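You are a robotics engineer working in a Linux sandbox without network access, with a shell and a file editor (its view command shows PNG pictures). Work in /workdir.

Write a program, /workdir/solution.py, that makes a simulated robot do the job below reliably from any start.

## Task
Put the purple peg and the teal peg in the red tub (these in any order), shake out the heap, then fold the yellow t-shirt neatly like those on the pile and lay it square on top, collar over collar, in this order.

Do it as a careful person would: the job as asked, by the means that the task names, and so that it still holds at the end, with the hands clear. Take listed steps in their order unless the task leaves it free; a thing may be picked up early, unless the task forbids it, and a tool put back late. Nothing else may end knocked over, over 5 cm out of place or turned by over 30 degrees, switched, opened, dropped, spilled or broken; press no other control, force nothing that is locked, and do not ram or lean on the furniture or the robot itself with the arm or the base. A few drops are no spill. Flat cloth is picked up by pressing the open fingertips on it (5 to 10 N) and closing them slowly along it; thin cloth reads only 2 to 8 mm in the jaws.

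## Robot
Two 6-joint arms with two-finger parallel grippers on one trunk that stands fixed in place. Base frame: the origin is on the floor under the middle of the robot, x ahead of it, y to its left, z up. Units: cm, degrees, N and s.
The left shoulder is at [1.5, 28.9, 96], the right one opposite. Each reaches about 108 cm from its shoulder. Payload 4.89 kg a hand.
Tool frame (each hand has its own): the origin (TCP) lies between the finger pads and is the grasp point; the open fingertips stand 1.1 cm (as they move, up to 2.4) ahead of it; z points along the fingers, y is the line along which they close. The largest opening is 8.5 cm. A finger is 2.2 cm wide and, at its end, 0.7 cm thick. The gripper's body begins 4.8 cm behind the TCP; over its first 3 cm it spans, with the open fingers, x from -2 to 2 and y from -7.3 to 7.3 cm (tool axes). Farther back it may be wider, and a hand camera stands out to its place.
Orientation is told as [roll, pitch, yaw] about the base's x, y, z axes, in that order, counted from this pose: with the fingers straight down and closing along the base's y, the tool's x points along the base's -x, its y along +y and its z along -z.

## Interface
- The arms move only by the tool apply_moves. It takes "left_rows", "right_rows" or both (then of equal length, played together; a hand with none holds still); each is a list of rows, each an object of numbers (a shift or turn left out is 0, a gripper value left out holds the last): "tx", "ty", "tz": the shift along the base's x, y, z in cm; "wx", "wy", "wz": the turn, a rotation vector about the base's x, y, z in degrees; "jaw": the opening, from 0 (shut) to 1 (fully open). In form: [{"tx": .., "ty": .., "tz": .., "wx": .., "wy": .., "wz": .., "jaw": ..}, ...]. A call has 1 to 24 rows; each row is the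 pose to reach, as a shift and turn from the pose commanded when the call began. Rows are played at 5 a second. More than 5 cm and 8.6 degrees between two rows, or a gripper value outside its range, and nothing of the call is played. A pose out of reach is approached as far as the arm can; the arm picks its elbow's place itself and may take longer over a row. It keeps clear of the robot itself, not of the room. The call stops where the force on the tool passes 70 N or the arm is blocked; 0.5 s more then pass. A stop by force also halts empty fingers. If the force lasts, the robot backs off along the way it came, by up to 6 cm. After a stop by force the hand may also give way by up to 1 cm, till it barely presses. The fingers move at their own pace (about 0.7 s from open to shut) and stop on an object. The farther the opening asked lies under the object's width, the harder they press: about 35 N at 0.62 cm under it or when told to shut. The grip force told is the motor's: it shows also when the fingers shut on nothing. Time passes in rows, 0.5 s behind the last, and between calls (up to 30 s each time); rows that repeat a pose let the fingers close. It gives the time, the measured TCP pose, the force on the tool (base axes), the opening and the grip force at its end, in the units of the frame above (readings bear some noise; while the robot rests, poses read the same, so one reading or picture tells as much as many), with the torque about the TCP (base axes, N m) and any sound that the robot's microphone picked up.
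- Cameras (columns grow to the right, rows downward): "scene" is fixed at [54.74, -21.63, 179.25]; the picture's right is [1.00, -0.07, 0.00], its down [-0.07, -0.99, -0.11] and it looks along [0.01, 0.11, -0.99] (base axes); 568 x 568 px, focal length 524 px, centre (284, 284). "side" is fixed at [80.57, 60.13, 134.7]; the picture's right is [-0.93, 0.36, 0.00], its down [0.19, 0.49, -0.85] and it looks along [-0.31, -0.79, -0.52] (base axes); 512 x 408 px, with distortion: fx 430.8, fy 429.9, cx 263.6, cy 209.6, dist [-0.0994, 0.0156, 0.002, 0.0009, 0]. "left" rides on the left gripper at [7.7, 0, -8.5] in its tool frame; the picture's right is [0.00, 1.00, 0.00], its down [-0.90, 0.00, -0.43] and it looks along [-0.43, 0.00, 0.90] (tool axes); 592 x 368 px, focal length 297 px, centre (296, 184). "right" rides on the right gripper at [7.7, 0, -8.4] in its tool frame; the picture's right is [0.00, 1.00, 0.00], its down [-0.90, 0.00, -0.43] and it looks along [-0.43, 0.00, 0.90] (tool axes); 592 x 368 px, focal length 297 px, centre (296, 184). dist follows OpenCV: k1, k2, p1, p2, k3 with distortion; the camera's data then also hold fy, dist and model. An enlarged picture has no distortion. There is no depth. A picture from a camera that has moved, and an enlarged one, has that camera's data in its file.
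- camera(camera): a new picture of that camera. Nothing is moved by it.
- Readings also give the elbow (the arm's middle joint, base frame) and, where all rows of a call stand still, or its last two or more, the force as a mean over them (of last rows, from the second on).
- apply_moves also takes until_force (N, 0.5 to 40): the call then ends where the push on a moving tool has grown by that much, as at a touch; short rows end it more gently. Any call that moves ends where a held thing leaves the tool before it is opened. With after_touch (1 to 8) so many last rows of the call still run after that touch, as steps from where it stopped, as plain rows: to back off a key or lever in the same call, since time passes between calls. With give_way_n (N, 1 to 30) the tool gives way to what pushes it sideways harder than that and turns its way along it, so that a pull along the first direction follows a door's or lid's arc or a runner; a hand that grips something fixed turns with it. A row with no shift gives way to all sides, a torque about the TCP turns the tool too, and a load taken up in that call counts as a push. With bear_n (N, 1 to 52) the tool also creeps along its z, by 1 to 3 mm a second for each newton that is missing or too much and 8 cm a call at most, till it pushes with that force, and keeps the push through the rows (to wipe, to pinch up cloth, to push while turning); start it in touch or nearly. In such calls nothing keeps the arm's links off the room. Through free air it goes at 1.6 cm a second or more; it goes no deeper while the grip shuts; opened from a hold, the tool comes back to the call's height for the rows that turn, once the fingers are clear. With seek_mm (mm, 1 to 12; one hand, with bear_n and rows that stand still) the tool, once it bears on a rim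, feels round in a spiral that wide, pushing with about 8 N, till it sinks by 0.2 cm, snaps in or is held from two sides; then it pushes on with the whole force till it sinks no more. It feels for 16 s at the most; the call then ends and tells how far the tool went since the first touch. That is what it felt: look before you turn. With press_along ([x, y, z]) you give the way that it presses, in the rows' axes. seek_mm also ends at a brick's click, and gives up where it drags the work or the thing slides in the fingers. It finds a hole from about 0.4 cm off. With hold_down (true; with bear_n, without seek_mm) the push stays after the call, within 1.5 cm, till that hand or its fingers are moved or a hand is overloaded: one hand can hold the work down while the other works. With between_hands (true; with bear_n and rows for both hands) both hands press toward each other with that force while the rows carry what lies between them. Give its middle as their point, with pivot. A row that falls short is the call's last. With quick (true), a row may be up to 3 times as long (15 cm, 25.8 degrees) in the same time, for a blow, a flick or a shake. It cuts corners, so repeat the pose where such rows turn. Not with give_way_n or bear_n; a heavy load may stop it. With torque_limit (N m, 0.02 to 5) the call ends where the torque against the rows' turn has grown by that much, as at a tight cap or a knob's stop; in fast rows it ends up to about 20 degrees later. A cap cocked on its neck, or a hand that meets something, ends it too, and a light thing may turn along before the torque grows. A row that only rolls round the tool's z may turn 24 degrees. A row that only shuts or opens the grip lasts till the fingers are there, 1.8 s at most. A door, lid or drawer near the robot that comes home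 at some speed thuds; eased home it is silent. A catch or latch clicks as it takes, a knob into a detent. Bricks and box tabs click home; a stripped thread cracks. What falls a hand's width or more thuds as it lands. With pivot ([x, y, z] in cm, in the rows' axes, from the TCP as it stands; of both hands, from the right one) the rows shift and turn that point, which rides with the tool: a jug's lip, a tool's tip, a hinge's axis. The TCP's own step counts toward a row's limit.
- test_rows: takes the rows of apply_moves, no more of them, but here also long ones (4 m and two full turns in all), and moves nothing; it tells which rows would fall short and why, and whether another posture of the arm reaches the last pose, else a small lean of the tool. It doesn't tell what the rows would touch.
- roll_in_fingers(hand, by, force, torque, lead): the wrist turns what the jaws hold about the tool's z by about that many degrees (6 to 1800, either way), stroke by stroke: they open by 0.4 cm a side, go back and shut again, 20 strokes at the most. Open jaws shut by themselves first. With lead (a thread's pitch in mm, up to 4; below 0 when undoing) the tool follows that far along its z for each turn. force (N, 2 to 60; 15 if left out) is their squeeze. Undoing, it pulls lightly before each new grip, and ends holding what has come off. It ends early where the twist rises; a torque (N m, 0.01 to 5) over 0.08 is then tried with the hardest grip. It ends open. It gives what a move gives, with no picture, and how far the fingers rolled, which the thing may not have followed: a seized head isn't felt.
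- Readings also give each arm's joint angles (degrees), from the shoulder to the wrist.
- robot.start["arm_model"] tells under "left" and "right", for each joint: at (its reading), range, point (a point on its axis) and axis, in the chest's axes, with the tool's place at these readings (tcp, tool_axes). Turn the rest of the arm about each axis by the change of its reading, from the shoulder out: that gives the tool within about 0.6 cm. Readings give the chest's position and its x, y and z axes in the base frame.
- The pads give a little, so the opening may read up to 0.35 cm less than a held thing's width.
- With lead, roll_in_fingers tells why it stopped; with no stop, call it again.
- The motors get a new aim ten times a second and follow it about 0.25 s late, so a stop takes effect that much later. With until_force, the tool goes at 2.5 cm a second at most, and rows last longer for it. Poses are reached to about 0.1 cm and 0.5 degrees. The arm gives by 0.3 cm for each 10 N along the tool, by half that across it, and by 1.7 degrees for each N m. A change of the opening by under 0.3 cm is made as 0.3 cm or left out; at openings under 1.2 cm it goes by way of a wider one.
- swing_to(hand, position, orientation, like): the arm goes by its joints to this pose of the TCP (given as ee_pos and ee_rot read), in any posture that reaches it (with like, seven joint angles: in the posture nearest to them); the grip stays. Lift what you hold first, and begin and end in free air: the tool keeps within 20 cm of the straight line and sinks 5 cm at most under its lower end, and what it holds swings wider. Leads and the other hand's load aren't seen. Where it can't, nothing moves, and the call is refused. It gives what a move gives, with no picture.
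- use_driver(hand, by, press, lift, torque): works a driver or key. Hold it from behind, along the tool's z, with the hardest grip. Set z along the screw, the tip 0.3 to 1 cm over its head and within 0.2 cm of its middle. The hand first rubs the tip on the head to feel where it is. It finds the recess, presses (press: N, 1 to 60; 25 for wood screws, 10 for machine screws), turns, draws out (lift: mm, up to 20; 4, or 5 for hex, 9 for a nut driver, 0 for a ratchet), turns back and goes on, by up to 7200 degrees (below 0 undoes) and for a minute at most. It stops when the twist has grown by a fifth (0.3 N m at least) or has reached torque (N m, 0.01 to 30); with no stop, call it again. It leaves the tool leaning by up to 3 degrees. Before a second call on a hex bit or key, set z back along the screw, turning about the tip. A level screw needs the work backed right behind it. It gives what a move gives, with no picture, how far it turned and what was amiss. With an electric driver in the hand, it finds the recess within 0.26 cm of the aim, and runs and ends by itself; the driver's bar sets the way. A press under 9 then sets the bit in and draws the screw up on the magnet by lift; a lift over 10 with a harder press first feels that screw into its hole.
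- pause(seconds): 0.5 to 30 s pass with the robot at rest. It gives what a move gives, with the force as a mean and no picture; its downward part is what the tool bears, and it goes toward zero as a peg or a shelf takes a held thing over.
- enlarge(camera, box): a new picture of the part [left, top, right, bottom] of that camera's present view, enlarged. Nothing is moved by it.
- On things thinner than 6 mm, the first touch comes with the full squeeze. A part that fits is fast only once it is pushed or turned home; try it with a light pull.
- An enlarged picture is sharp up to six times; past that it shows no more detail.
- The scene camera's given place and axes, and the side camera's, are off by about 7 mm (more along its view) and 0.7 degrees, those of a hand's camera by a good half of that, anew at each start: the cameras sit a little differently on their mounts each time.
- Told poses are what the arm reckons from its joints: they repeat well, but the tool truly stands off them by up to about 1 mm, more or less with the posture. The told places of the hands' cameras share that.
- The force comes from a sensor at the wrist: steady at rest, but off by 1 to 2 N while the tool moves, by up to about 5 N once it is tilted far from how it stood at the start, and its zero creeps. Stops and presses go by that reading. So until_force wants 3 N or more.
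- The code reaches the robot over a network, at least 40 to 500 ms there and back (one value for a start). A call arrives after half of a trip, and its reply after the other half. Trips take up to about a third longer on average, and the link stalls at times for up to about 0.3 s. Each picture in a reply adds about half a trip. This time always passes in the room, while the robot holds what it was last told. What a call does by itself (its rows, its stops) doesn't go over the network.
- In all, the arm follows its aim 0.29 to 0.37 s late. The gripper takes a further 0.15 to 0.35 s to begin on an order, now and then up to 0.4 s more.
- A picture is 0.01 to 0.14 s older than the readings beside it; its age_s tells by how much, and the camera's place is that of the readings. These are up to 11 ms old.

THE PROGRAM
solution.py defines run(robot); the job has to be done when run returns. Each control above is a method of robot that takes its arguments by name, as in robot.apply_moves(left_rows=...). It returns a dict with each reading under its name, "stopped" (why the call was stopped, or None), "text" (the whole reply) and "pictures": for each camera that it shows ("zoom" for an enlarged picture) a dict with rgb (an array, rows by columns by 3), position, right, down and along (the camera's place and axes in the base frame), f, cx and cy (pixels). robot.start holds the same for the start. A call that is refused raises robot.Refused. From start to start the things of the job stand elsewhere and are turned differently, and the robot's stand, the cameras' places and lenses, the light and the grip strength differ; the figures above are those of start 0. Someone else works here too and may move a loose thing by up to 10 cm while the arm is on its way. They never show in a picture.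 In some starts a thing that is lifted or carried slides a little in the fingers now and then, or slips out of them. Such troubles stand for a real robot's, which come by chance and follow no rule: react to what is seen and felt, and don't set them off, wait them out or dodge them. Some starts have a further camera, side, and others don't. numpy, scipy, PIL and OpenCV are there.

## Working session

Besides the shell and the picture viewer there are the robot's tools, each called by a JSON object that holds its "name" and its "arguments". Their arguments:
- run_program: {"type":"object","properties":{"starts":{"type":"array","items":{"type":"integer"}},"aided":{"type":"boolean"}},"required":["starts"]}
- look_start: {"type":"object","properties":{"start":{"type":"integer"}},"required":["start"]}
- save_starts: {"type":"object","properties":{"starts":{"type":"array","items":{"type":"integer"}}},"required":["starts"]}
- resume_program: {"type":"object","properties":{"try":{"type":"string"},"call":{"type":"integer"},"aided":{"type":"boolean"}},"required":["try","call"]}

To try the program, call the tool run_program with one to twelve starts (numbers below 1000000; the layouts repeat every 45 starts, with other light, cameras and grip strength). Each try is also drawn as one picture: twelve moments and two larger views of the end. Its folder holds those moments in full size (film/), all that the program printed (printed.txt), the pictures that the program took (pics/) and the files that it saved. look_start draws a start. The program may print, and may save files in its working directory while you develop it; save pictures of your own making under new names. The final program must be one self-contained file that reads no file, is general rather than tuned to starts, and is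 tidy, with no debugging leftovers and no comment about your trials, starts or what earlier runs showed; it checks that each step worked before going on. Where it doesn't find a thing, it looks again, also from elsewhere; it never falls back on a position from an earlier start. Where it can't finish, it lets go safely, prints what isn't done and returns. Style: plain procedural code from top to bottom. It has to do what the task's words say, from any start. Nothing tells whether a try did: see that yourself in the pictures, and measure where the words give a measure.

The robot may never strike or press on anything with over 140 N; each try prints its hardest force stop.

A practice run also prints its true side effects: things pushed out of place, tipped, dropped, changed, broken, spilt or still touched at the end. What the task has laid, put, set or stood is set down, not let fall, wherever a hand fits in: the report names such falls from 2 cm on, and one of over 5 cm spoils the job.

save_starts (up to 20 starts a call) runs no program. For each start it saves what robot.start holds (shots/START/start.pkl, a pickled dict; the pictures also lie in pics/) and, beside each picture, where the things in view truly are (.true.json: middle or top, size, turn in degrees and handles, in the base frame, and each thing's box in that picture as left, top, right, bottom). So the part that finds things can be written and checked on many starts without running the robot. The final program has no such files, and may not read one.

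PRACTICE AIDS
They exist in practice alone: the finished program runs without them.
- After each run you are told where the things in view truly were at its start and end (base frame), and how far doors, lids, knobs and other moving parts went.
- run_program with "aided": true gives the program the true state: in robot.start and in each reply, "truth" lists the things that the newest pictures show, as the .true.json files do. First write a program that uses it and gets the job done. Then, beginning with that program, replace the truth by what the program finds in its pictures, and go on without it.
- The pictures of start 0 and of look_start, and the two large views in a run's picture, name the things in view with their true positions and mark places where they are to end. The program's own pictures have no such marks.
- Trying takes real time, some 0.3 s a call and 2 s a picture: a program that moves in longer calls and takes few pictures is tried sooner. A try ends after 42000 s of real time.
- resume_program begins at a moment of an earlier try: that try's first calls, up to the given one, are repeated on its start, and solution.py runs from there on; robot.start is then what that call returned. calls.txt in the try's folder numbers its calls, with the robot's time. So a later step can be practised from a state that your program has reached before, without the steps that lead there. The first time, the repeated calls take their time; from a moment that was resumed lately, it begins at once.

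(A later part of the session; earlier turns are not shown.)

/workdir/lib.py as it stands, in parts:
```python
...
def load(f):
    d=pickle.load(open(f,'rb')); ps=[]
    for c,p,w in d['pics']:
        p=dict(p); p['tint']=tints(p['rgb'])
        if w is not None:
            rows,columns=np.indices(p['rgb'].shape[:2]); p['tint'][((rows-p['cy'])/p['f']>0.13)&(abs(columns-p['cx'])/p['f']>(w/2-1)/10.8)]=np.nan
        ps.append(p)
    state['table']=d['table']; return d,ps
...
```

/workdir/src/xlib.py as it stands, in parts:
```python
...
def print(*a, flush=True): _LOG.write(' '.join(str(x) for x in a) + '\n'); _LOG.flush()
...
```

```bash
cd /workdir; cat runs/016_start274/log.txt | grep -n "" | sed -n '60,200p' | cut -c1-300; cat runs/016_start274/printed.txt
```

```text
60:  . release<shake_by_ends n1  clk 114.9 real 1631 | [ 52.8 -22.9  76.   -5.5   0.3  -0.2] F[-0.3 -0.2 -0.1] w5.01 | [ 89.2 -23.   76.   -5.4   0.2  -0. ] F[0.3 0.4 0.2] w5.01  
61:  . release<shake_by_ends n3  clk 116.2 real 1656 | [ 52.8 -23.6  81.   -5.5  -0.   -5.2] F[ 0.1 -0.3 -0.8] w5.01 | [ 89.1 -23.7  81.   -5.4   0.2  -0. ] F[0.6 0.6 0. ] w5.01  
62:  . travel<look n13  clk 119.9 real 1671 | [ 56.   -1.3 122.6 -32.9   7.4  -5.3] F[ 0.2 -0.2  0.3] w8.49 | [ 56.1 -20.7 122.5  33.5   7.7   4.6] F[0.3 0.2 0.2] w8.49  
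63:TRUTH lay1 {centre:[72 -16.9 75] top_z:77.9 own_corners:[[84.9 1.7 74.3] [57.3 -2.8 74.2] [50.4 -22.6 74.6] [89.7 -23.3 75.6]] lies_open:0.59 neck:[72 -12.4 74.2]}
64:print 0 0 0 54.19
65:site 0.3594 [ 56. -13.] 0
66:hem [[57.5 -1.8] [86.1  2.5]] True
67:  . travel<pinch n24  clk 126.2 real 1699 | [59.  -2.2 80.5  8.5  0.  -0.3] F[-0.1 -0.1  0.6] w4.17 | [84.7  1.6 80.5  9.   1.7 -0.3] F[0.2 1.  0.9] w4.23  
68:  . travel<pinch n1  clk 127.2 real 1703 | [59.1 -2.1 76.2  8.5  0.1 -0.4] F[ 0.2  0.2 -0.4] w4.17 | [84.7  1.6 76.1  9.  -0.1 -0.3] F[ 0.  -0.2 -0.1] w4.23  
69:  . pinch<pinch_edge n3  clk 128.6 real 1741 | [59.1 -2.2 74.   8.5  0.2 -0.6] F[-0.6  0.4  4.9] w4.20 | [84.7  1.6 74.   9.   0.1 -0.4] F[-0.8  1.2  4.9] w4.29  
70:  . pinch<pinch_edge n5  clk 135.5 real 2250 | [59.3 -3.6 74.3  8.6  0.5 -0.6] F[ 0.2 -0.1  4.8] w0.24 | [85.   0.2 74.3  9.   0.  -0.1] F[-0.6 -1.4  4.8] w0.36  
71:  . hang_and_shake<shake_by_hem n19  clk 140.2 real 2489 | [ 66.   -0.5 116.5 -89.9   9.6   0. ] F[ 0.4 -0.3 -0.1] w0.24 | [ 66.  -25.5 116.5 -89.6  -0.2   0.1] F[ 0.6  0.7 -0.5] w0.33  
72:  . draw_taut<hang_and_shake n8 {until_force:3} clk 142.3 real 2579 | [ 65.9   1.7 116.5 -89.9   9.6  -0.1] F[ 0.3 -1.9  0. ] w0.24 | [ 66.  -27.6 116.5 -89.5  -0.3   0.2] F[0.4 2.3 0.3] w0.33 stopped in row 7 (left hand): the force on the tool changed by as much as was asked; the commanded pose 
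73:  . hang_and_shake<shake_by_hem n10 {quick:True} clk 145.6 real 2713 | [ 65.9   1.7 116.5 -89.9   9.6  -0.1] F[ 0.3 -2.7  0. ] w0.24 | [ 66.  -27.7 116.5 -89.5  -0.3   0.2] F[ 0.6  2.4 -0.2] w0.33  
74:  . shake_by_hem<persist n4  clk 147.2 real 2784 | [ 66.1   1.6 116.  -90.2  34.9  -9.8] F[ 1.5 -3.8 -0.2] w0.24 | [ 66.1 -27.7 116.  -90.1  20.1   9.9] F[ 0.   1.3 -1.1] w0.33  
75:swing {left:[ 92.    1.7 119.  -90.   35.  -10.    0. ] right:[ 92.  -27.7 119.  -90.   20.   10.    0. ]} {left:[ 58.7   1.2  75.3 -90.   30.   -5.    0. ] right:[ 58.7 -27.2  75.3 -90.   20.    5.    0. ]} [0 0]
76:  . shake_by_hem<persist n14 {quick:True} clk 150.8 real 2935 | [ 58.7   1.2  75.3 -90.1  30.1  -5. ] F[ 1.5 -2.2  0.6] w0.24 | [ 58.7 -27.2  75.3 -90.1  20.3   5. ] F[0.6 0.9 0.4] w0.33  
77:  . release<shake_by_hem n1  clk 152.4 real 2982 | [ 58.7   1.2  75.3 -90.1  30.   -5. ] F[ 1.3 -0.8  0.6] w3.57 | [ 58.7 -27.2  75.4 -90.1  20.2   5. ] F[ 0.3 -0.3  0.6] w3.51  
78:  . release<shake_by_hem n3  clk 153.7 real 3010 | [ 56.7   1.2  80.3 -90.1  30.   -5. ] F[ 1.4 -1.   0.3] w3.57 | [ 56.7 -27.3  80.3 -90.2  20.1   4.6] F[ 0.6 -0.8 -0.7] w3.51  
79:  . travel<look n18  clk 158.1 real 3030 | [ 61.2  -3.3 122.4 -33.1   7.6  -5.1] F[ 0.3 -0.2  0.1] w8.52 | [ 61.1 -22.7 122.5  33.2   7.7   5.2] F[-0.1  0.2 -1. ] w8.52  
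80:frame {origin:[ 56.6 -10.5] axis:<-2.4> width:30.75 length:43.69 middle:[ 78.4 -11.4] sides:[23.17 21.63] area:1422}
81:TRUTH lay2 {centre:[79.5 -11.9 74.5] top_z:77.2 own_corners:[[58.1 -25 75.2] [59.2 2.3 76] [92 9.6 74.2] [90.7 -33 75.5]] lies_open:0.93 neck:[99.6 -11.8 74.4]}
82:widths [30.8 30.6 30.6 30.8 30.8 30.8 31.1]
83:side left {left:[91.  11.1] right:[59.8  4.6]} [56.9 -3.8] <91.5>
84:  . travel<pinch n14  clk 162.4 real 3065 | [91.1 10.7 76.3  1.7  0.1  0.3] F[ 0.   0.  -0.7] w4.20 | [60.5  4.2 77.8 11.1 15.8  4.5] F[ 5.  -1.9 25.7] w7.20  
85:  . pinch<pinch_edge n3  clk 163.9 real 3104 | [91.1 10.7 74.1  1.7  0.1  0.1] F[-0.1 -0.3  1.4] w4.23 | [60.9  4.8 78.3 11.1 15.5  7.6] F[-1.4 -4.9 21.2] w7.47 stopped in row 3 (right hand): the force on the tool passed its limit at 71 N (the readings are from after the stop); the commanded pose
86:MISSED the fingers came down on something
87:  . let_go<fold_side n4  clk 166.3 real 3138 | [91.  10.6 88.9  1.7  5.   0.2] F[ 0.3 -0.4  0.1] w4.20 | [60.8  4.7 88.3 11.2 15.6  6.7] F[ 0.4 -0.5 -0.1] w7.20  [stops so far: 1, the hardest at 71 N]
88:  . travel<look n10  clk 169.3 real 3150 | [ 63.7  -1.6 122.4 -33.    7.6  -4.8] F[ 0.6 -0.2  0.5] w8.52 | [ 63.6 -21.  121.8  33.1   8.1   4. ] F[-0.3 -0.2 -0.8] w8.49  [stops so far: 1, the hardest at 71 N]
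89:TRUTH side {centre:[79.5 -11.9 74.5] top_z:77.2 own_corners:[[58.1 -25 75.2] [58.8 2 75.9] [92.2 9.7 74.2] [90.7 -33 75.5]] lies_open:0.93 neck:[99.6 -11.8 74.4]}
90:side left {left:[90.9 11.1] right:[59.7  4.8]} [56.9 -3.8] <91.5>
91:  . travel<pinch n13  clk 173.3 real 3188 | [90.9 10.5 76.1  1.7 -0.1  0.3] F[-0.3  0.   0.2] w4.23 | [60.4  4.4 78.  20.6 17.8  9.8] F[10.  -5.8 40.9] w7.17  [stops so far: 1, the hardest at 71 N]
92:MISSED a hand fell short of its goal
93:  . let_go<fold_side n3  clk 174.7 real 3214 | [90.9 10.5 88.9  1.6  4.7  0.2] F[ 0.3  0.1 -0.8] w4.23 | [60.   4.3 86.9 21.6 18.7  6.5] F[ 0.4 -0.5 -0.5] w4.44  [stops so far: 1, the hardest at 71 N]
94:  . travel<look n11  clk 177.6 real 3226 | [ 63.7  -1.6 122.5 -32.9   7.8  -5.1] F[ 0.4  0.2 -0.6] w8.52 | [ 63.6 -20.8 122.6  32.9   7.8   5.2] F[ 0.2 -0.3  0. ] w8.52  [stops so far: 1, the hardest at 71 N]
95:TRUTH side {centre:[79.5 -11.9 74.5] top_z:77.2 own_corners:[[58.1 -25 75.2] [59 1.4 75.9] [92.2 9.7 74.2] [90.7 -33 75.5]] lies_open:0.93 neck:[99.6 -11.8 74.4]}
96:side left {left:[91.1 11. ] right:[59.8  4.6]} [56.9 -3.8] <91.5>
97:  . travel<pinch n13  clk 181.7 real 3264 | [91.  10.4 77.4  1.4  0.5 -0.2] F[-0.6  0.3 -1. ] w4.23 | [61.2  4.4 81.3 21.2 21.4  8. ] F[-0.2 -0.8  3.4] w8.73 stopped in row 13 (right hand): the force on the tool passed its limit at 72 N (the readings are from after the stop); the commanded pose i
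98:MISSED stopped in row 13 (right hand): the force on the tool passed its limit at 72 N (the readings are from after the stop); the commanded pose is now the measured one
99:  . let_go<fold_side n3  clk 183.2 real 3290 | [91.1 10.4 89.1  1.4  5.8 -0.3] F[0.3 0.1 0.2] w4.23 | [61.2  4.5 88.9 21.3 21.4  7.9] F[ 0.5 -0.9 -0.3] w4.23  [stops so far: 2, the hardest at 72 N]
100:  . travel<look n10  clk 186 real 3302 | [ 63.9  -1.7 122.5 -33.1   7.8  -5. ] F[ 0.6 -0.4 -0.4] w8.49 | [ 63.7 -21.  122.3  33.    7.7   5.1] F[-0.2 -0.2 -0.8] w4.29  [stops so far: 2, the hardest at 72 N]
101:TRUTH side {centre:[79.5 -11.9 74.5] top_z:77.2 own_corners:[[58.1 -25 75.2] [58.6 1.2 75.5] [92.2 9.7 74.2] [90.7 -33 75.5]] lies_open:0.93 neck:[99.6 -11.8 74.4]}
102:side left {left:[91.  11.1] right:[59.7  4.3]} [56.9 -3.8] <91.5>
103:  . travel<pinch n13  clk 189.9 real 3331 | [91.2 10.4 82.8  1.5  2.8 -0.1] F[ 0.2 -1.6  0. ] w4.20 | [60.1  4.  82.8 21.3 18.8  7. ] F[ 0.1 -0.2 -0.1] w4.29 stopped in row 13 (right hand): the force on the tool passed its limit at 70 N (the readings are from after the stop); the commanded pose 
104:MISSED stopped in row 13 (right hand): the force on the tool passed its limit at 70 N (the readings are from after the stop); the commanded pose is now the measured one
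105:  . let_go<fold_side n2  clk 191 real 3342 | [91.2 10.5 88.7  1.7  2.5 -4.9] F[0.6 0.1 0.1] w4.20 | [60.1  4.  88.9 21.3 18.6  7. ] F[ 0.4 -0.6 -1. ] w4.29  [stops so far: 3, the hardest at 72 N]
106:  . travel<look n11  clk 194 real 3355 | [ 63.7  -1.5 122.1 -32.9   7.2  -4.7] F[ 0.9 -0.1 -0.3] w8.52 | [ 63.8 -21.  122.3  32.9   7.2   4.8] F[ 0.2  0.1 -0.3] w8.52  [stops so far: 3, the hardest at 72 N]
107:TRUTH side {centre:[79.5 -11.9 74.5] top_z:77.2 own_corners:[[58.1 -25 75.2] [58.7 1.1 75.6] [92.2 9.7 74.2] [90.7 -33 75.5]] lies_open:0.92 neck:[99.6 -11.8 74.4]}
108:side left {left:[91.  11.1] right:[59.6  3.6]} [56.9 -3.8] <91.5>
109:TROUBLE a side of the shirt would not fold in Traceback (most recent call last):
110:  File "solution.py", line 1310, in run
111:    axis = fold_hem_up(fold_sides(shirt, frame), frame["axis"])
112:                       ~~~~~~~~~~^^^^^^^^^^^^^^
113:  File "solution.py", line 1109, in fold_sides
114:    shirt = fold_side(shirt, frame, hand, line, unit(outward - flare * frame["axis"]), layers)
115:  File "solution.py", line 1091, in fold_side
116:    raise Mishap("a side of the shirt would not fold in")
117:<run_path>.Mishap: a side of the shirt would not fold in
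118:
119:TRUTH troubleF {centre:[79.5 -11.9 74.5] top_z:77.2 own_corners:[[58.1 -25 75.2] [58.7 1.1 75.6] [92.2 9.7 74.2] [90.7 -33 75.5]] lies_open:0.92 neck:[99.6 -11.8 74.4]}
120:  . let_go<run n1  clk 196 real 3367 | [ 63.7  -1.5 122.1 -32.8   7.1  -4.7] F[ 0.5  0.  -0.2] w8.52 | [ 63.8 -21.  122.3  32.9   7.2   4.8] F[ 0.   0.7 -0.4] w8.52  [stops so far: 3, the hardest at 72 N]
Not done: fold the t-shirt, lay it square on the pile (a side of the shirt would not fold in).
```

```bash
cd /workdir; cat lib.py | head -80; cat view.py; python3 - <<'E'
import pickle, numpy as np, cv2
d=pickle.load(open('runs/016_start274/13_lay2.pkl','rb'))
for k,v in d['truth'].items(): print(k,{a:b for a,b in v.items() if a!='box'})
ims=[p[1]['rgb'] for p in d['pics']]
s=cv2.imread('runs/016_start274/12_site.png')
top=np.hstack(ims)[:,:,::-1]
out=np.zeros((368+600,1184,3),'u1'); out[:368]=top; out[368:368+s.shape[0],:s.shape[1]]=s
cv2.imwrite('pics/m.png',out)
E
```

```text
import os,glob,pickle,numpy as np,cv2
os.makedirs('/tmp/mk/y_start0',exist_ok=True); os.chdir('/tmp/mk/y_start0'); exec(open('/workdir/solution.py').read()); os.chdir('/workdir')
note=lambda *a:None
def load(f):
    d=pickle.load(open(f,'rb')); ps=[]
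    for c,p,w in d['pics']:
        p=dict(p); p['tint']=tints(p['rgb'])
        if w is not None:
            rows,columns=np.indices(p['rgb'].shape[:2]); p['tint'][((rows-p['cy'])/p['f']>0.13)&(abs(columns-p['cx'])/p['f']>(w/2-1)/10.8)]=np.nan
        ps.append(p)
    state['table']=d['table']; return d,ps
def last(run,n,tag): return sorted(glob.glob(f'/workdir/runs/{run}_start{n}/*_{tag}.pkl'))[-1]
def setup(run,n): d,ps=load(last(run,n,'survey')); map_table(ps); return d,ps
"""view.py cols px/cm half tag[,tag] run start[,start] [cam index]: top views of the snapshots"""
import pickle,sys,glob,cv2,numpy as np
from ortho import ortho,sheet
def top(f,s,half,k=-1,c=None,z=None):
    d=pickle.load(open(f,'rb')); t=(d['truth'] or {}).get('yellow t-shirt'); tag=f.split('_')[-1][:-4]
    m=None if d['mask'] is None else np.unpackbits(d['mask']).reshape(480,600)
    if tag in('laid','pile'): c=d['pile']['middle']; z=79.5 if tag=='laid' else 78
    if c is None: c=np.argwhere(m).mean(0)/4+[20,-85] if m is not None else t['centre'][:2]
    c=np.round(c); x0,y1=c[0]-half,c[1]+half
    im=ortho(d['pics'][k][1],x0,c[0]+half,c[1]-half,y1,s,z or 74.6).copy(); px=lambda q:(int((q[0]-x0)*s),int((y1-q[1])*s))
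    for x in range(int(np.ceil(x0/10)*10),int(c[0]+half),10):
        cv2.putText(im,str(x),(int((x-x0)*s)-8,10),0,.33,(0,0,255))
        for y in range(int(np.floor(y1/10)*10),int(c[1]-half),-10):
            cv2.circle(im,px((x,y)),1,(0,0,255),-1); cv2.putText(im,str(y),(0,int((y1-y)*s)+4),0,.33,(0,0,255))
    if t:
        for q in list(t['own_corners'])+[t['neck']]: cv2.circle(im,px(q),2,(255,0,255),1)
    cv2.putText(im,f.split('start')[-1][:-4],(3,im.shape[0]-5),0,.42,(200,0,200))
    return im
def files(tags,run,starts): return [f for n in starts.split(',') for f in sorted(glob.glob(f'/workdir/runs/{run}_start{n}/*.pkl')) if f.split('_')[-1][:-4] in tags.split(',')]
if __name__=='__main__':
    cols,s,half,tags,run,starts=sys.argv[1:7]; k=int(sys.argv[7]) if len(sys.argv)>7 else -1
    if half=='raw':
        ims=[]
        for f in files(tags,run,starts):
            ps=pickle.load(open(f,'rb'))['pics']
            for c,p,_ in (ps if len(sys.argv)<8 else [ps[k]]):
                im=cv2.resize(p['rgb'],None,fx=float(s),fy=float(s),interpolation=cv2.INTER_AREA); cv2.putText(im,f.split('start')[-1][:-4]+' '+c,(3,12),0,.42,(255,0,255)); ims.append(im)
        sheet(ims,int(cols))
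    else: sheet([top(f,float(s),float(half),k) for f in files(tags,run,starts)],int(cols))
purple peg {'name': 'purple peg', 'centre': [47.1, -0.3, 75.2], 'size': [8.4, 1.8, 1.6], 'yaw': 134.0, 'tilt': 0, 'foot_top_z': [74.4, 76.0]}
red tub {'name': 'red tub', 'top': [43.9, -0.4, 74.4], 'size': [14.0, 8.0], 'yaw': 138.0}
teal peg {'name': 'teal peg', 'centre': [42.2, -0.5, 75.2], 'size': [8.4, 1.8, 1.6], 'yaw': -41.0, 'tilt': 0, 'foot_top_z': [74.4, 76.0]}
yellow t-shirt {'name': 'yellow t-shirt', 'centre': [79.5, -11.9, 74.5], 'corners': [[57.5, -26.2, 75.4], [90.2, -34.3, 74.7], [91.5, 10.5, 74.2], [58.3, 3.6, 75.6]], 'top_z': 77.2, 'own_corners': [[58.1, -25.0, 75.2], [59.2, 2.3, 76.0], [92.0, 9.6, 74.2], [90.7, -33.0, 75.5]], 'lies_open': 0.93, 'neck': [99.6, -11.8, 74.4]}
small washing basket {'name': 'small washing basket', 'centre': [65.1, 21.1, 78.2], 'size': [28.0, 19.0, 8.5], 'yaw': -134.0, 'tilt': 0, 'foot_top_z': [74.0, 82.5]}
folded blue t-shirt {'name': 'folded blue t-shirt', 'centre': [99.0, -55.6, 77.1], 'size': [18.9, 22.9, 2.1], 'yaw': -57.0, 'tilt': 0, 'foot_top_z': [76.1, 78.2]}
folded green t-shirt {'name': 'folded green t-shirt', 'centre': [99.7, -55.0, 75.0], 'size': [18.9, 22.9, 2.1], 'yaw': -60.0, 'tilt': 0, 'foot_top_z': [73.8, 76.2]}
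```

View /workdir/pics/m.png

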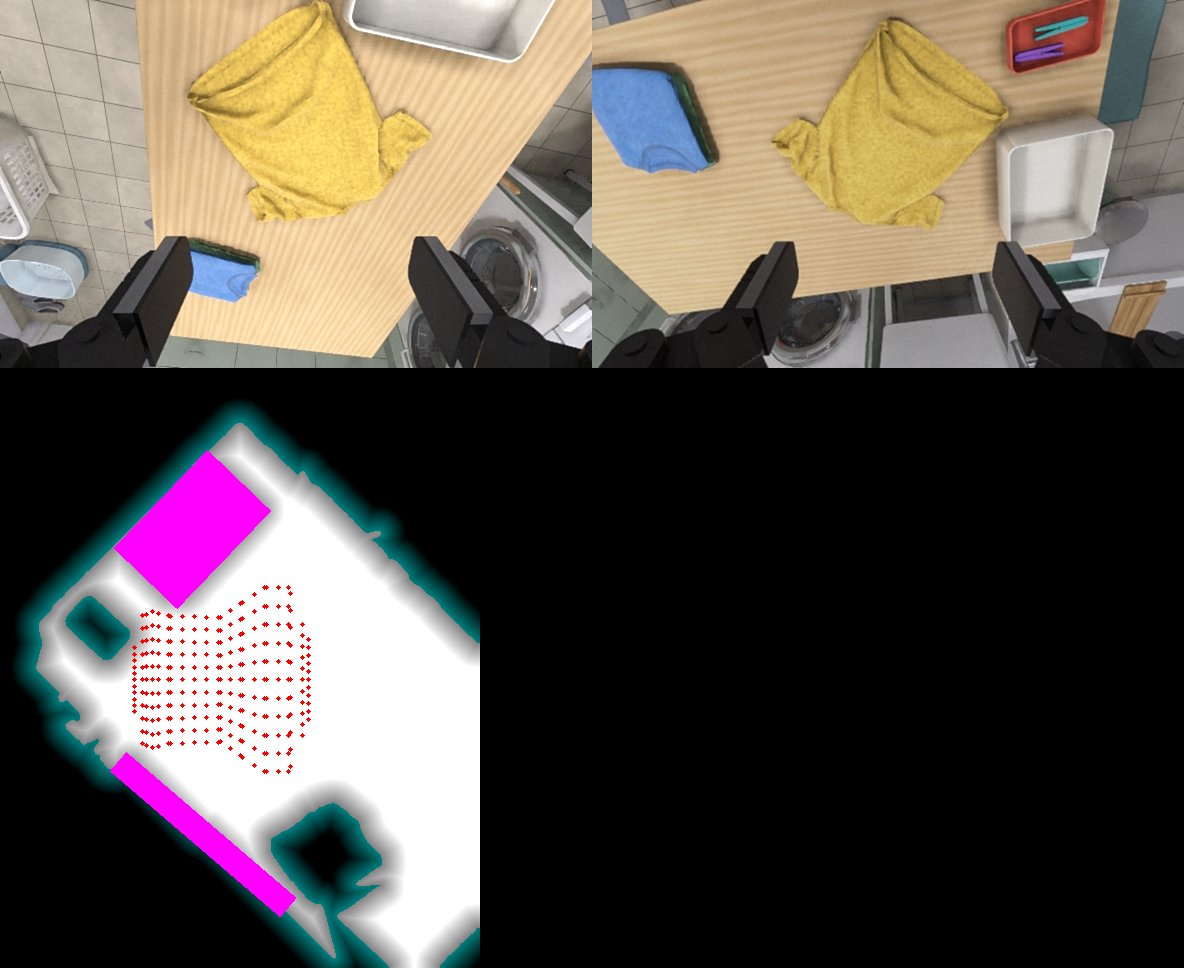

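```bash
cd /workdir; cat score.py; python3 view.py 3 0.68 raw sideshot 016 270,273,278,280,281,283,284,290,292,294,295; cp pics/m.png pics/side016.png; python3 view.py 3 0.68 raw drag 016 270,273,278,280,281,283,284,290,292,294,295; cp pics/m.png pics/drag016.png; python3 score.py 016
```

```text
"""score.py run [starts]: the laid shirt in the frame of the true pile"""
import sys,re
exec(open('/workdir/lib.py').read())
from ortho import sheet
def frame_view(p,c,ax,z,s=11,hw=16,hl=17):
    v,u=np.indices((2*hl*s,2*hw*s)); W=c+((hl-v/s)[...,None]*ax+(hw-u/s)[...,None]*left_of(ax))
    r=np.dstack([W,np.full(u.shape,z)])-p['position']; d=r@p['along']
    return cv2.remap(p['rgb'],(p['cx']+p['f']*(r@p['right'])/d).astype('f4'),(p['cy']+p['f']*(r@p['down'])/d).astype('f4'),cv2.INTER_CUBIC)
ims=[]
for run in sys.argv[1].split(','):
  for dname in sorted(glob.glob(f'/workdir/runs/{run}_start*'),key=lambda s:int(s.split('start')[-1])):
    n=dname.split('start')[-1]
    if len(sys.argv)>2 and n not in sys.argv[2].split(','): continue
    fs=sorted(glob.glob(dname+'/*_laid.pkl'))
    if not fs: print(n,'-'); continue
    setup(run,n)
    for f in (fs[:1] if run=='012' else fs):
        d,ps=load(f); pile=d['pile']; b=(d['truth'] or {}).get('folded blue t-shirt')
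        first=pickle.load(open(sorted(glob.glob(dname+'/*_pile.pkl'))[-1],'rb'))['truth']; b=(first or {}).get('folded blue t-shirt')
        c,ax=(np.array(b['centre'][:2]),heading(b['yaw']+90)) if b else (pile['middle'],pile['axis'])
        m=find_folded(ps,pile["height"]+1.0); P=(cells(m)-c)@axes_of(ax).T
        lo,hi=P.min(0)-.12,P.max(0)+.12; plo,phi=np.percentile(P,2,0),np.percentile(P,98,0); r=rectangle(P)
        t=(d['truth'] or {}).get('yellow t-shirt'); nk=axes_of(ax)@(np.array(t['neck'][:2])-c) if t else np.zeros(2)
        e=[-lo[0]-11.45,hi[0]-11.45,hi[1]-9.45,-lo[1]-9.45]
        txt='%.1fx%.1f f%+.1f c%+.1f l%+.1f r%+.1f fill%.2f'%(hi[1]-lo[1],hi[0]-lo[0],*e,len(P)*CELL**2/np.prod(hi-lo))
        print(run,n.ljust(4),txt,'own %.1fx%.1f a%+.0f fill %.2f'%(r['width'],r['length'],wrap(angle_of(r['axis']),90),len(P)*CELL**2/(r['width']+.25)/(r['length']+.25)),'out %.1f'%max((plo-lo).max(),(hi-phi).max()),'neck',nk.round(1),t and (round(t['neck'][2]-78.2,1),round(t['top_z']-78.2,1)),'seen pile off',(axes_of(ax)@(pile['middle']-c)).round(1),round(wrap(angle_of(pile['axis'])-angle_of(ax)),1))
        s=9; im=frame_view(ps[-1] if 'last' in sys.argv else ps[0],c,ax,d['table']+pile['height']+1.0,s).copy(); px=lambda q:(int((16-q[1])*s),int((17-q[0])*s))
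        cv2.rectangle(im,px((11.45,9.45)),px((-11.45,-9.45)),(0,0,0),1)
        if t:
            for q in t['own_corners']+[t['neck']]: cv2.circle(im,px(axes_of(ax)@(np.array(q[:2])-c)),2,(255,0,255),1)
        cv2.putText(im,run+'/'+n,(3,12),0,.42,(200,0,200)); cv2.putText(im,txt,(1,im.shape[0]-4),0,.37,(0,0,0)); ims.append(im)
sheet(ims,6 if len(ims)>12 else 4)
016 270  22.0x24.7 f-1.3 c+3.1 l-0.6 r+3.6 fill0.68 own 20.2x21.3 a-18 fill 0.84 out 2.3 neck [11.5 -4.3] (-0.9, 3.4) seen pile off [-0.1  0. ] 0.4
016 273  18.1x21.4 f-0.0 c-1.5 l-1.3 r+0.5 fill0.81 own 18.5x20.2 a-6 fill 0.82 out 1.4 neck [ 9.5 -2.4] (-1.9, 3.8) seen pile off [-0.6 -0.3] 0.9
274 -
016 278  20.2x23.4 f-2.1 c+2.7 l-1.2 r+2.5 fill0.81 own 20.0x22.0 a-7 fill 0.86 out 1.6 neck [12.2 -3.4] (0.2, 4.1) seen pile off [-0.   0.1] 0.3
280 -
281 -
016 283  20.1x22.8 f-1.4 c+1.3 l-0.4 r+1.6 fill0.82 own 20.0x21.9 a-8 fill 0.83 out 1.6 neck [12.2  0.5] (-1.7, 3.7) seen pile off [-0.4 -0.4] 0.7
016 284  19.3x23.7 f+0.9 c-0.1 l-3.4 r+3.8 fill0.75 own 18.8x21.1 a-14 fill 0.85 out 1.9 neck [10.9 -5.1] (-1.4, 3.8) seen pile off [-0.7 -0.3] 1.2
016 290  17.3x21.9 f-2.0 c+1.0 l-3.6 r+1.9 fill0.81 own 16.6x21.2 a-3 fill 0.85 out 1.4 neck [11.8 -3.7] (-1.6, 3.8) seen pile off [-0.  -0.3] 1.2
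016 292  17.7x23.8 f-1.2 c+2.2 l-1.6 r+0.4 fill0.78 own 17.1x21.9 a-9 fill 0.86 out 1.9 neck [12.  -1.7] (-1.9, 4.3) seen pile off [-0.1 -0.4] 0.6
016 294  20.2x23.9 f-0.3 c+1.3 l+0.4 r+0.9 fill0.86 own 19.3x23.7 a+3 fill 0.88 out 1.6 neck [11.9  1. ] (-1.7, 3.7) seen pile off [-0.4 -0.6] 0.5
016 295  20.4x24.0 f-0.2 c+1.4 l+0.2 r+1.3 fill0.83 own 20.2x23.3 a-2 fill 0.85 out 2.0 neck [11.2 -0.2] (-1.1, 3.8) seen pile off [-0.7 -0.3] 0.6
```

View /workdir/pics/side016.png

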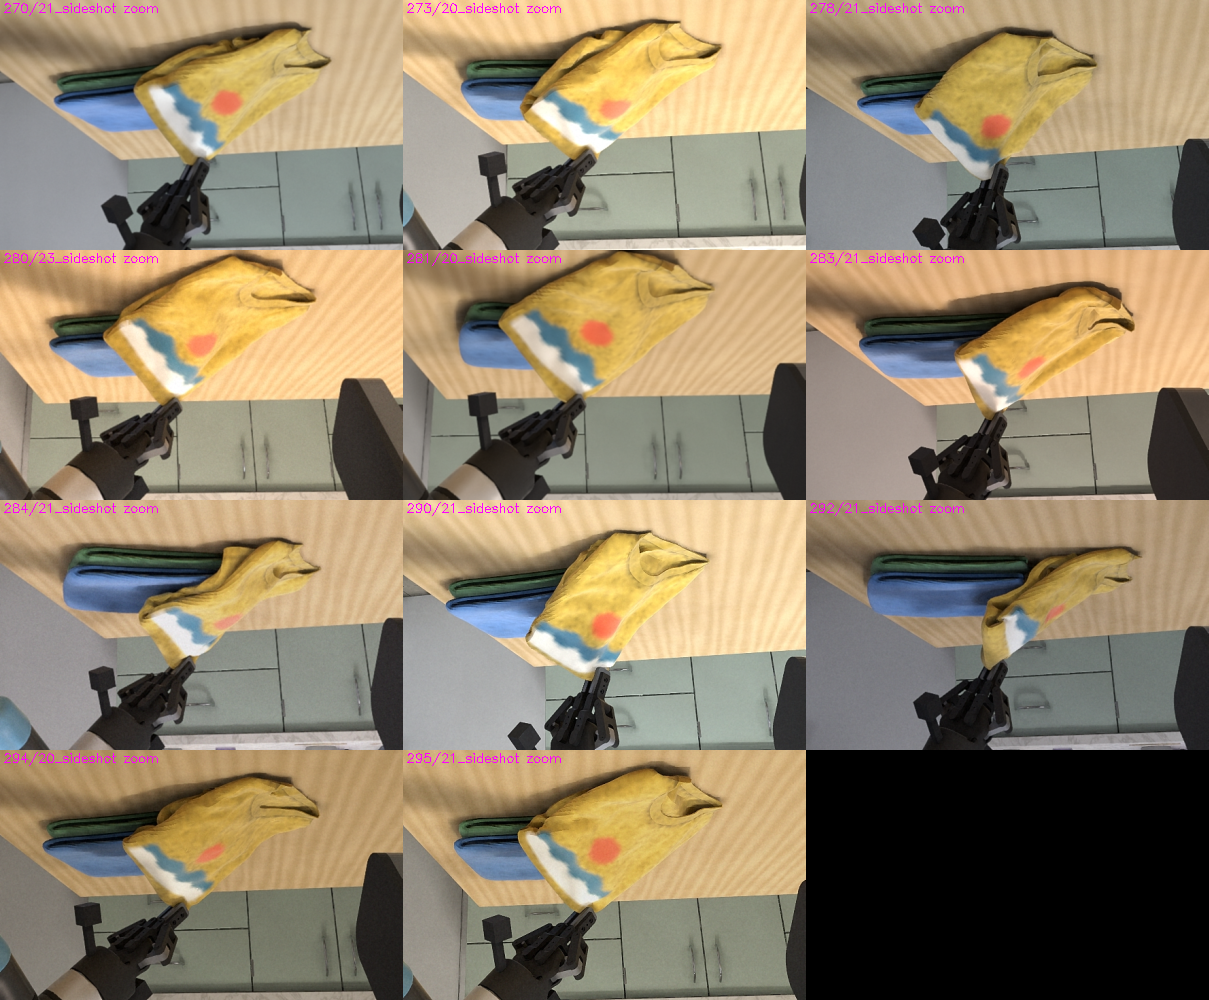

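View /workdir/pics/drag016.png

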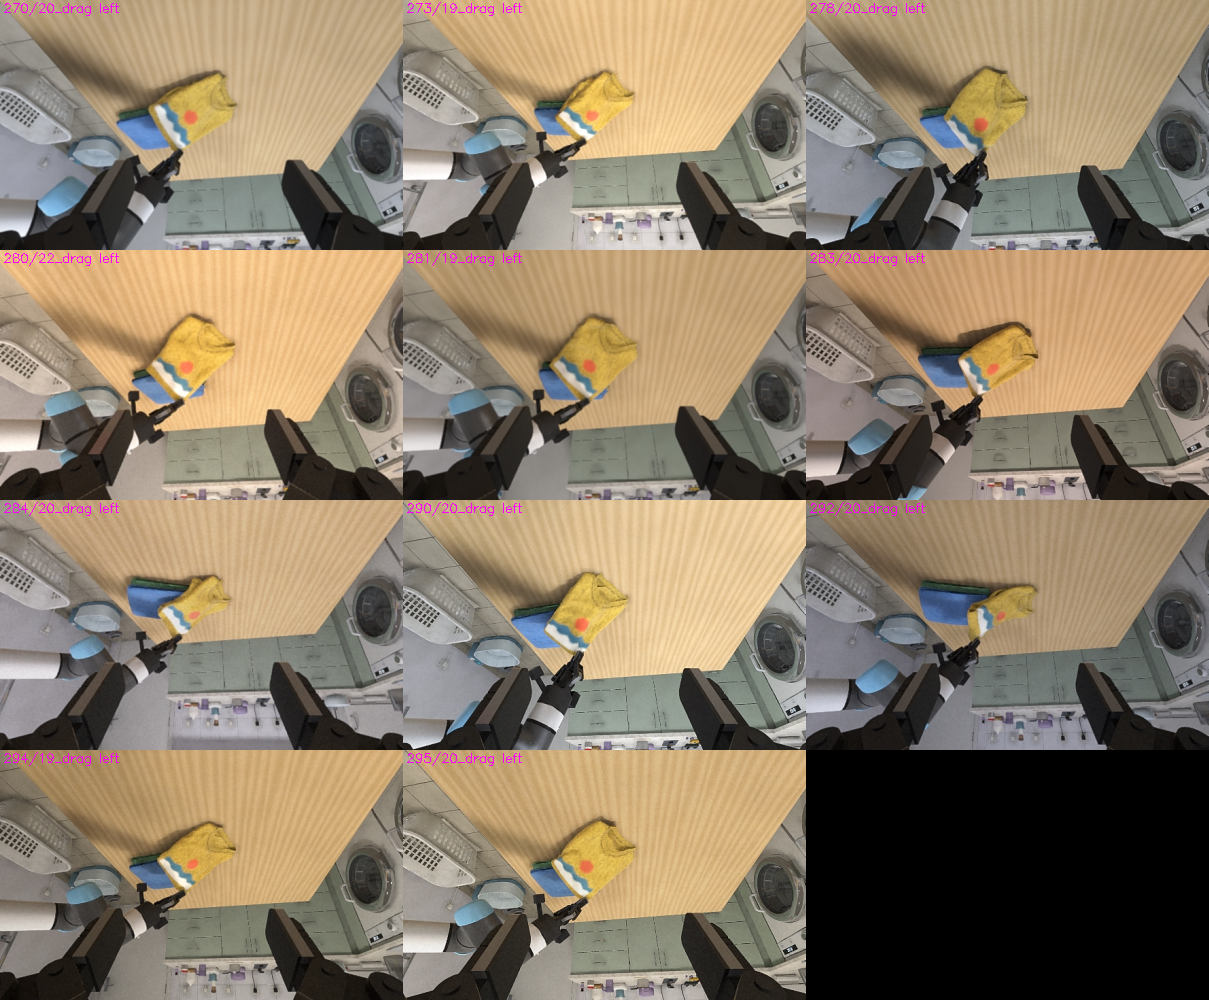

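View /workdir/pics/m.png

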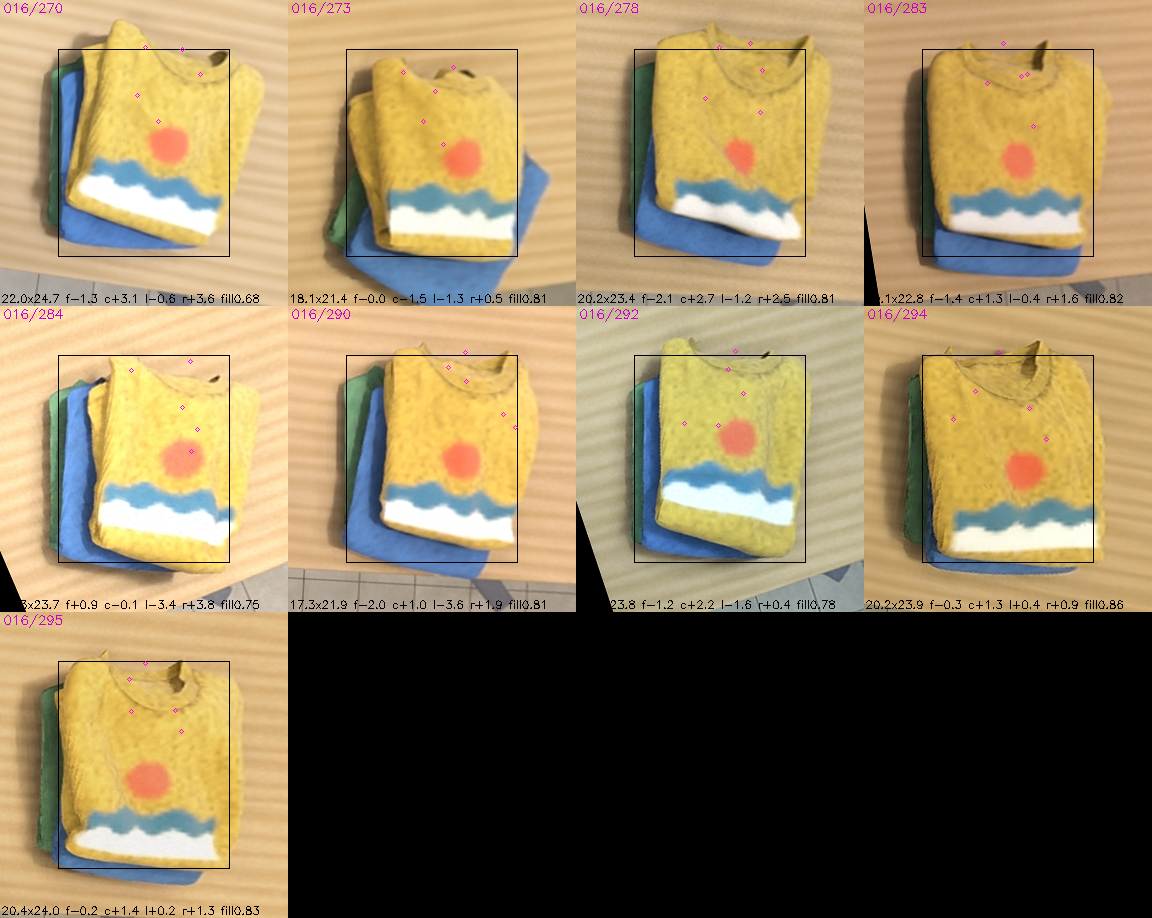

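```bash
cd /workdir; ls src bak; for v in src/v1[1-5].py; do echo $v; cat $v; done; python3 score.py 012,013; cp pics/m.png pics/s1213.png; python3 score.py 014,015; cp pics/m.png pics/s1415.png
```

```text
bak:
p_014
p_015

src:
dev.py
e1.py
e2.py
e3.py
e4.py
p
v11.py
v12.py
v13.py
v14.py
v15.py
v16.py
v8.py
xlib.py
src/v11.py
VARIANTS = {}
for _i, _n in enumerate([52, 54, 59, 49, 45, 62, 61, 46, 48, 55, 51, 56]):
    VARIANTS[_n] = dict(SLEEVE_SLANT=(-.15, .3)[_i // 2 % 2], SLEEVE_LIFT=(2.5, 2.5, 5.)[_i // 2 % 3], STACK_BEND=(45., 35., 55.)[_i % 3],
                        BUNDLE_PITCH=0. if _n in (52, 62) else 15. if _n in (54, 59) else 30.)
src/v12.py
VARIANTS = {}
for _i, _n in enumerate([90, 91, 92, 93, 94, 96, 97, 99, 100, 101, 104, 107]):
    VARIANTS[_n] = dict(CORNER_TWIST=(0., 40.)[_i % 2], DRAG_LIFT=(2.5, 4.5)[_i // 2 % 2], PAT=True, FLIP_DRAG=(3., 3., 6.)[_i % 3])
src/v13.py
VARIANTS = {n: dict(FLIP=f, DRAG_LIFT=l, CORNER_TWIST=t, LENGTH_MARGIN=1.2 if f != 'H' else 0.5) for n, f, l, t in [
    (139, 'C', 10., 0.), (152, 'C', 14., 90.), (149, 'C', 6., 40.), (135, 'H', 6., 90.), (136, 'H', 10., 40.), (138, 'H', 14., 90.),
    (142, 'H', 20., 40.), (145, 'H', 10., 0.), (146, 'H', 10., 90.), (137, 'F', 14., 40.), (144, 'F', 6., 0.), (141, 'F', 14., 0.)]}
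VARIANTS[138]['SIDE_STATION'] = 5.5; VARIANTS[146]['SIDE_STATION'] = 6.5
src/v14.py
_CV = {'std': {}, 'small': dict(CORNER_OPENING=3.9, CORNER_FOLLOW=1.0), 'push': dict(CORNER_FOLLOW=1.35), 'tilt': dict(CORNER_TILT=22., CORNER_FOLLOW=0.9)}
VARIANTS = {180 + n: dict(WIDTH_MARGIN=w, TAPER=t, FLIP_DRAG=f, HEM_OPENING=h, **_CV[c]) for n, w, t, c, f, h in [
    (0, -0.3, 0.8, 'tilt', 3., 4.2), (3, -1.1, 1.4, 'std', 7., 4.2), (4, -0.3, 2.0, 'small', 3., 5.2), (9, -1.1, 0.8, 'std', 7., 5.2),
    (10, -0.3, 1.4, 'std', 3., 4.2), (5, -1.1, 2.0, 'tilt', 7., 5.2), (8, -0.3, 0.8, 'small', 7., 4.2), (12, -1.1, 1.4, 'push', 3., 5.2),
    (13, -0.3, 2.0, 'push', 7., 4.2), (15, -1.1, 0.8, 'small', 3., 4.2), (18, -0.3, 1.4, 'tilt', 7., 5.2), (19, -1.1, 2.0, 'std', 3., 4.2)]}
src/v15.py
VARIANTS = {n: dict(DRAG_LIFT=l, DRAG_DESCENT=d, FORCE_REDO=int(n in (229, 239))) for n, l, d in [
    (229, 8., 1.6), (230, 8., .8), (233, 10., 1.6), (238, 10., .8), (239, 12., 1.6), (236, 12., .8),
    (20, 8., .8), (21, 10., 1.6), (22, 12., .8), (23, 8., 1.6), (24, 10., .8), (25, 12., 1.6)]}
90 -
012 91   23.4x22.8 f+0.0 c-0.1 l+0.5 r+4.0 fill0.77 own 21.1x22.8 a-8 fill 0.83 out 1.6 neck [10.6 -6.4] (-1.2, 3.9) seen pile off [-0.9  0.1] 1.3
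012 92   23.5x22.8 f-0.5 c+0.4 l+4.0 r+0.6 fill0.85 own 22.8x22.9 a+2 fill 0.85 out 1.6 neck [11.8 -2.5] (-0.2, 3.9) seen pile off [-1.   0.3] 0.6
012 93   22.5x21.9 f-0.9 c-0.1 l+2.2 r+1.5 fill0.85 own 21.3x22.3 a-2 fill 0.86 out 1.3 neck [11.3 -2.1] (-0.4, 3.7) seen pile off [-0.8  0.5] 0.8
94 -
012 96   20.3x24.3 f+1.9 c-0.5 l+0.5 r+0.9 fill0.81 own 19.9x22.4 a-10 fill 0.88 out 1.5 neck [12.3 -4.2] (-4.0, 1.2) seen pile off [-0.7  0.2] 1.0
97 -
99 -
012 100  24.2x24.4 f+2.4 c-0.9 l+7.1 r-1.9 fill0.79 own 23.3x24.2 a+7 fill 0.81 out 2.0 neck [9.9 5.1] (0.1, 2.9) seen pile off [-0.6  0.2] 1.3
012 101  22.6x22.1 f+1.7 c-2.5 l+3.9 r-0.2 fill0.79 own 20.8x21.4 a+7 fill 0.87 out 1.6 neck [10.5  1.5] (-2.0, 2.5) seen pile off [-0.6 -0.4] -0.2
012 104  22.6x21.8 f-2.3 c+1.3 l+2.5 r+1.2 fill0.84 own 21.6x22.0 a-5 fill 0.85 out 1.5 neck [11.7 -0.1] (-0.4, 3.5) seen pile off [-0.2  0.1] 1.0
012 107  23.1x23.0 f-0.2 c+0.3 l+1.1 r+3.2 fill0.83 own 22.0x22.8 a-4 fill 0.86 out 1.4 neck [11.1 -4. ] (-0.8, 3.5) seen pile off [-0.6 -0.2] 0.5
013 135  22.5x21.4 f-1.0 c-0.6 l+0.9 r+2.7 fill0.85 own 21.0x22.2 a-4 fill 0.86 out 1.7 neck [ 6.4 -3.9] (1.6, 4.2) seen pile off [-0.7 -0.2] 0.6
013 136  22.2x21.8 f-1.2 c+0.1 l+2.8 r+0.5 fill0.82 own 21.4x22.1 a-4 fill 0.82 out 1.4 neck [ 7.8 -3.3] (1.9, 4.2) seen pile off [-0.9 -0. ] 0.9
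013 137  19.9x25.2 f+0.3 c+2.0 l-0.9 r+1.9 fill0.79 own 22.0x22.0 a-11 fill 0.80 out 2.0 neck [12.4 -4. ] (-2.8, 4.1) seen pile off [-0.3 -0.5] 0.5
013 138  18.1x29.5 f-2.6 c+9.2 l-4.5 r+3.7 fill0.61 own 15.7x29.8 a+21 fill 0.68 out 2.2 neck [0.3 2.8] (2.1, 6.7) seen pile off [-0.1 -0.1] 0.7
013 139  23.1x21.6 f-1.3 c+0.1 l+2.4 r+1.8 fill0.76 own 20.3x21.6 a+7 fill 0.84 out 2.1 neck [9.8 1.5] (1.4, 5.2) seen pile off [-0.6 -0.2] 0.5
013 141  22.3x22.3 f-1.5 c+0.9 l+2.2 r+1.2 fill0.80 own 21.9x22.1 a+1 fill 0.80 out 1.9 neck [12.  -1.5] (-1.5, 4.5) seen pile off [-0.1 -0.4] 0.9
013 142  27.1x21.7 f-1.7 c+0.5 l+6.4 r+1.8 fill0.72 own 19.5x26.8 a-17 fill 0.79 out 1.9 neck [ 6.5 -4.3] (1.2, 4.1) seen pile off [-0.4 -0.1] 1.4
013 144  24.8x23.5 f+2.1 c-1.5 l+6.0 r-0.1 fill0.81 own 22.9x24.7 a-1 fill 0.81 out 2.3 neck [ 9.5 -0. ] (0.1, 3.5) seen pile off [-0.8  0.1] 0.7
013 145  29.2x21.5 f+0.5 c-1.9 l+7.3 r+3.0 fill0.78 own 20.6x27.8 a+6 fill 0.83 out 2.1 neck [ 5.1 -7.9] (0.1, 5.1) seen pile off [-0.5  0. ] 0.6
013 146  23.8x23.9 f-1.0 c+2.0 l+3.0 r+2.0 fill0.75 own 23.1x23.4 a+8 fill 0.78 out 2.5 neck [ 6.5 -1.5] (1.4, 5.6) seen pile off [-0.8  0.1] 0.4
149 -
013 152  21.8x26.4 f+1.0 c+2.5 l+1.1 r+1.8 fill0.75 own 21.1x25.7 a-22 fill 0.78 out 2.0 neck [ 9.5 -5.1] (0.1, 5.1) seen pile off [-0.5  0.1] 0.3
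014 180  18.9x23.6 f+0.9 c-0.2 l+2.4 r-2.4 fill0.78 own 18.0x22.6 a+6 fill 0.83 out 1.7 neck [10.   3.9] (0.1, 4.2) seen pile off [-0.3 -0.1] 0.2
014 183  19.6x22.7 f+1.2 c-1.4 l+1.0 r-0.2 fill0.84 own 19.1x22.3 a+2 fill 0.86 out 1.5 neck [10.  -1.1] (0.1, 3.9) seen pile off [-1.  -0.2] 0.5
014 184  17.9x22.3 f+0.1 c-0.7 l-1.6 r+0.6 fill0.84 own 17.6x22.1 a-3 fill 0.85 out 1.2 neck [10.2 -2.2] (-1.3, 3.6) seen pile off [-0.3  0.1] 0.5
014 185  19.9x23.1 f+0.9 c-0.7 l-0.1 r+1.2 fill0.81 own 19.6x22.8 a-4 fill 0.82 out 1.3 neck [11.2 -1.7] (-1.3, 4.0) seen pile off [-0.8 -0.2] 0.7
014 188  19.5x24.6 f+0.9 c+0.9 l-2.8 r+3.5 fill0.76 own 19.3x21.8 a-13 fill 0.84 out 1.9 neck [10.7 -6.3] (-1.9, 3.2) seen pile off [-0.7  0. ] 0.4
014 189  22.1x24.3 f+0.2 c+1.1 l-0.1 r+3.4 fill0.82 own 22.4x22.5 a-7 fill 0.86 out 1.5 neck [11.4 -3.4] (-1.9, 4.4) seen pile off [-0.4 -0.5] 0.8
014 190  21.9x24.9 f+1.0 c+1.0 l+1.6 r+1.4 fill0.77 own 20.4x23.3 a+7 fill 0.86 out 2.2 neck [10.8  1. ] (-0.1, 3.8) seen pile off [-0.4 -0.8] 0.4
014 192  19.1x22.4 f-1.0 c+0.5 l-0.6 r+0.8 fill0.84 own 18.4x22.4 a+3 fill 0.86 out 1.3 neck [11.2 -0.3] (0.1, 4.2) seen pile off [-0.3 -0.2] 1.0
014 193  20.1x24.8 f-0.1 c+2.0 l-2.5 r+3.7 fill0.74 own 20.0x21.7 a-14 fill 0.83 out 2.1 neck [11.5 -4.7] (-2.5, 3.8) seen pile off [-0.4 -0.2] 1.0
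014 195  19.3x25.5 f+1.4 c+1.2 l+1.3 r-0.9 fill0.82 own 18.7x25.3 a+11 fill 0.83 out 2.0 neck [11.2  2.3] (0.1, 4.1) seen pile off [-0.6 -0.2] 1.7
014 198  20.3x23.0 f-0.4 c+0.5 l+1.9 r-0.5 fill0.82 own 20.1x22.6 a-0 fill 0.82 out 1.5 neck [10.8  0.9] (-1.5, 4.1) seen pile off [-0.2 -0.6] 0.7
014 199  17.5x23.8 f+0.7 c+0.2 l-1.7 r+0.3 fill0.87 own 17.1x23.5 a+2 fill 0.88 out 1.3 neck [10.6 -1. ] (-0.1, 3.8) seen pile off [-0.2 -0.2] 0.9
20 -
015 21   19.5x23.6 f+0.7 c-0.0 l+1.3 r-0.8 fill0.86 own 19.2x23.3 a-0 fill 0.86 out 1.4 neck [11.  -0.7] (0.1, 3.8) seen pile off [-0.5  0.2] 1.8
015 22   21.2x25.5 f+3.8 c-1.2 l+0.9 r+1.5 fill0.78 own 21.0x25.2 a-1 fill 0.79 out 1.6 neck [ 9.8 -7.5] (0.0, 4.2) seen pile off [-1.5 -0.1] 0.7
015 23   22.0x25.2 f+1.1 c+1.2 l+1.7 r+1.4 fill0.84 own 21.6x25.0 a+1 fill 0.84 out 1.4 neck [12.4 -0.8] (-0.5, 4.0) seen pile off [-0.8 -0.3] 0.9
015 24   21.1x24.8 f+0.5 c+1.3 l-2.2 r+4.4 fill0.82 own 21.3x23.2 a-7 fill 0.84 out 1.7 neck [12.  -4.8] (-0.4, 4.0) seen pile off [-0.5 -0.7] 0.4
015 25   22.0x24.3 f+0.3 c+1.2 l+2.0 r+1.1 fill0.80 own 21.4x24.1 a+4 fill 0.81 out 1.7 neck [11.7 -0.3] (0.1, 4.5) seen pile off [-0.6 -0.3] 0.5
015 229  21.6x20.9 f-2.4 c+0.4 l+2.2 r+0.5 fill0.84 own 20.5x21.3 a-2 fill 0.84 out 1.4 neck [ 9.9 -2.5] (0.6, 5.6) seen pile off [-0.1  0.1] 0.5
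015 230  20.0x23.3 f-1.7 c+2.0 l-0.5 r+1.6 fill0.88 own 19.7x23.0 a-0 fill 0.88 out 1.4 neck [13.2 -1.2] (-1.8, 3.9) seen pile off [ 0.1 -0.3] 1.1
015 233  21.6x23.1 f-0.8 c+0.9 l+2.5 r+0.3 fill0.82 own 21.2x23.0 a+2 fill 0.82 out 1.7 neck [11.4  3.7] (0.0, 4.4) seen pile off [-0.6 -0.2] 0.2
015 236  22.2x25.6 f+1.9 c+0.8 l+3.3 r-0.0 fill0.74 own 20.5x24.9 a+8 fill 0.81 out 1.9 neck [10.7  5. ] (0.1, 4.3) seen pile off [-0.6 -0.7] -0.2
015 238  23.5x23.8 f+0.0 c+0.9 l+2.8 r+1.8 fill0.86 own 23.3x23.6 a+1 fill 0.86 out 1.7 neck [12.6 -1.1] (-1.4, 3.5) seen pile off [-0.8 -0. ] 1.2
015 239  19.8x25.4 f+0.6 c+1.9 l-0.7 r+1.5 fill0.74 own 19.4x24.5 a-5 fill 0.76 out 1.5 neck [11.6 -2.9] (0.3, 4.7) seen pile off [-0.3  0.1] 0.9
```

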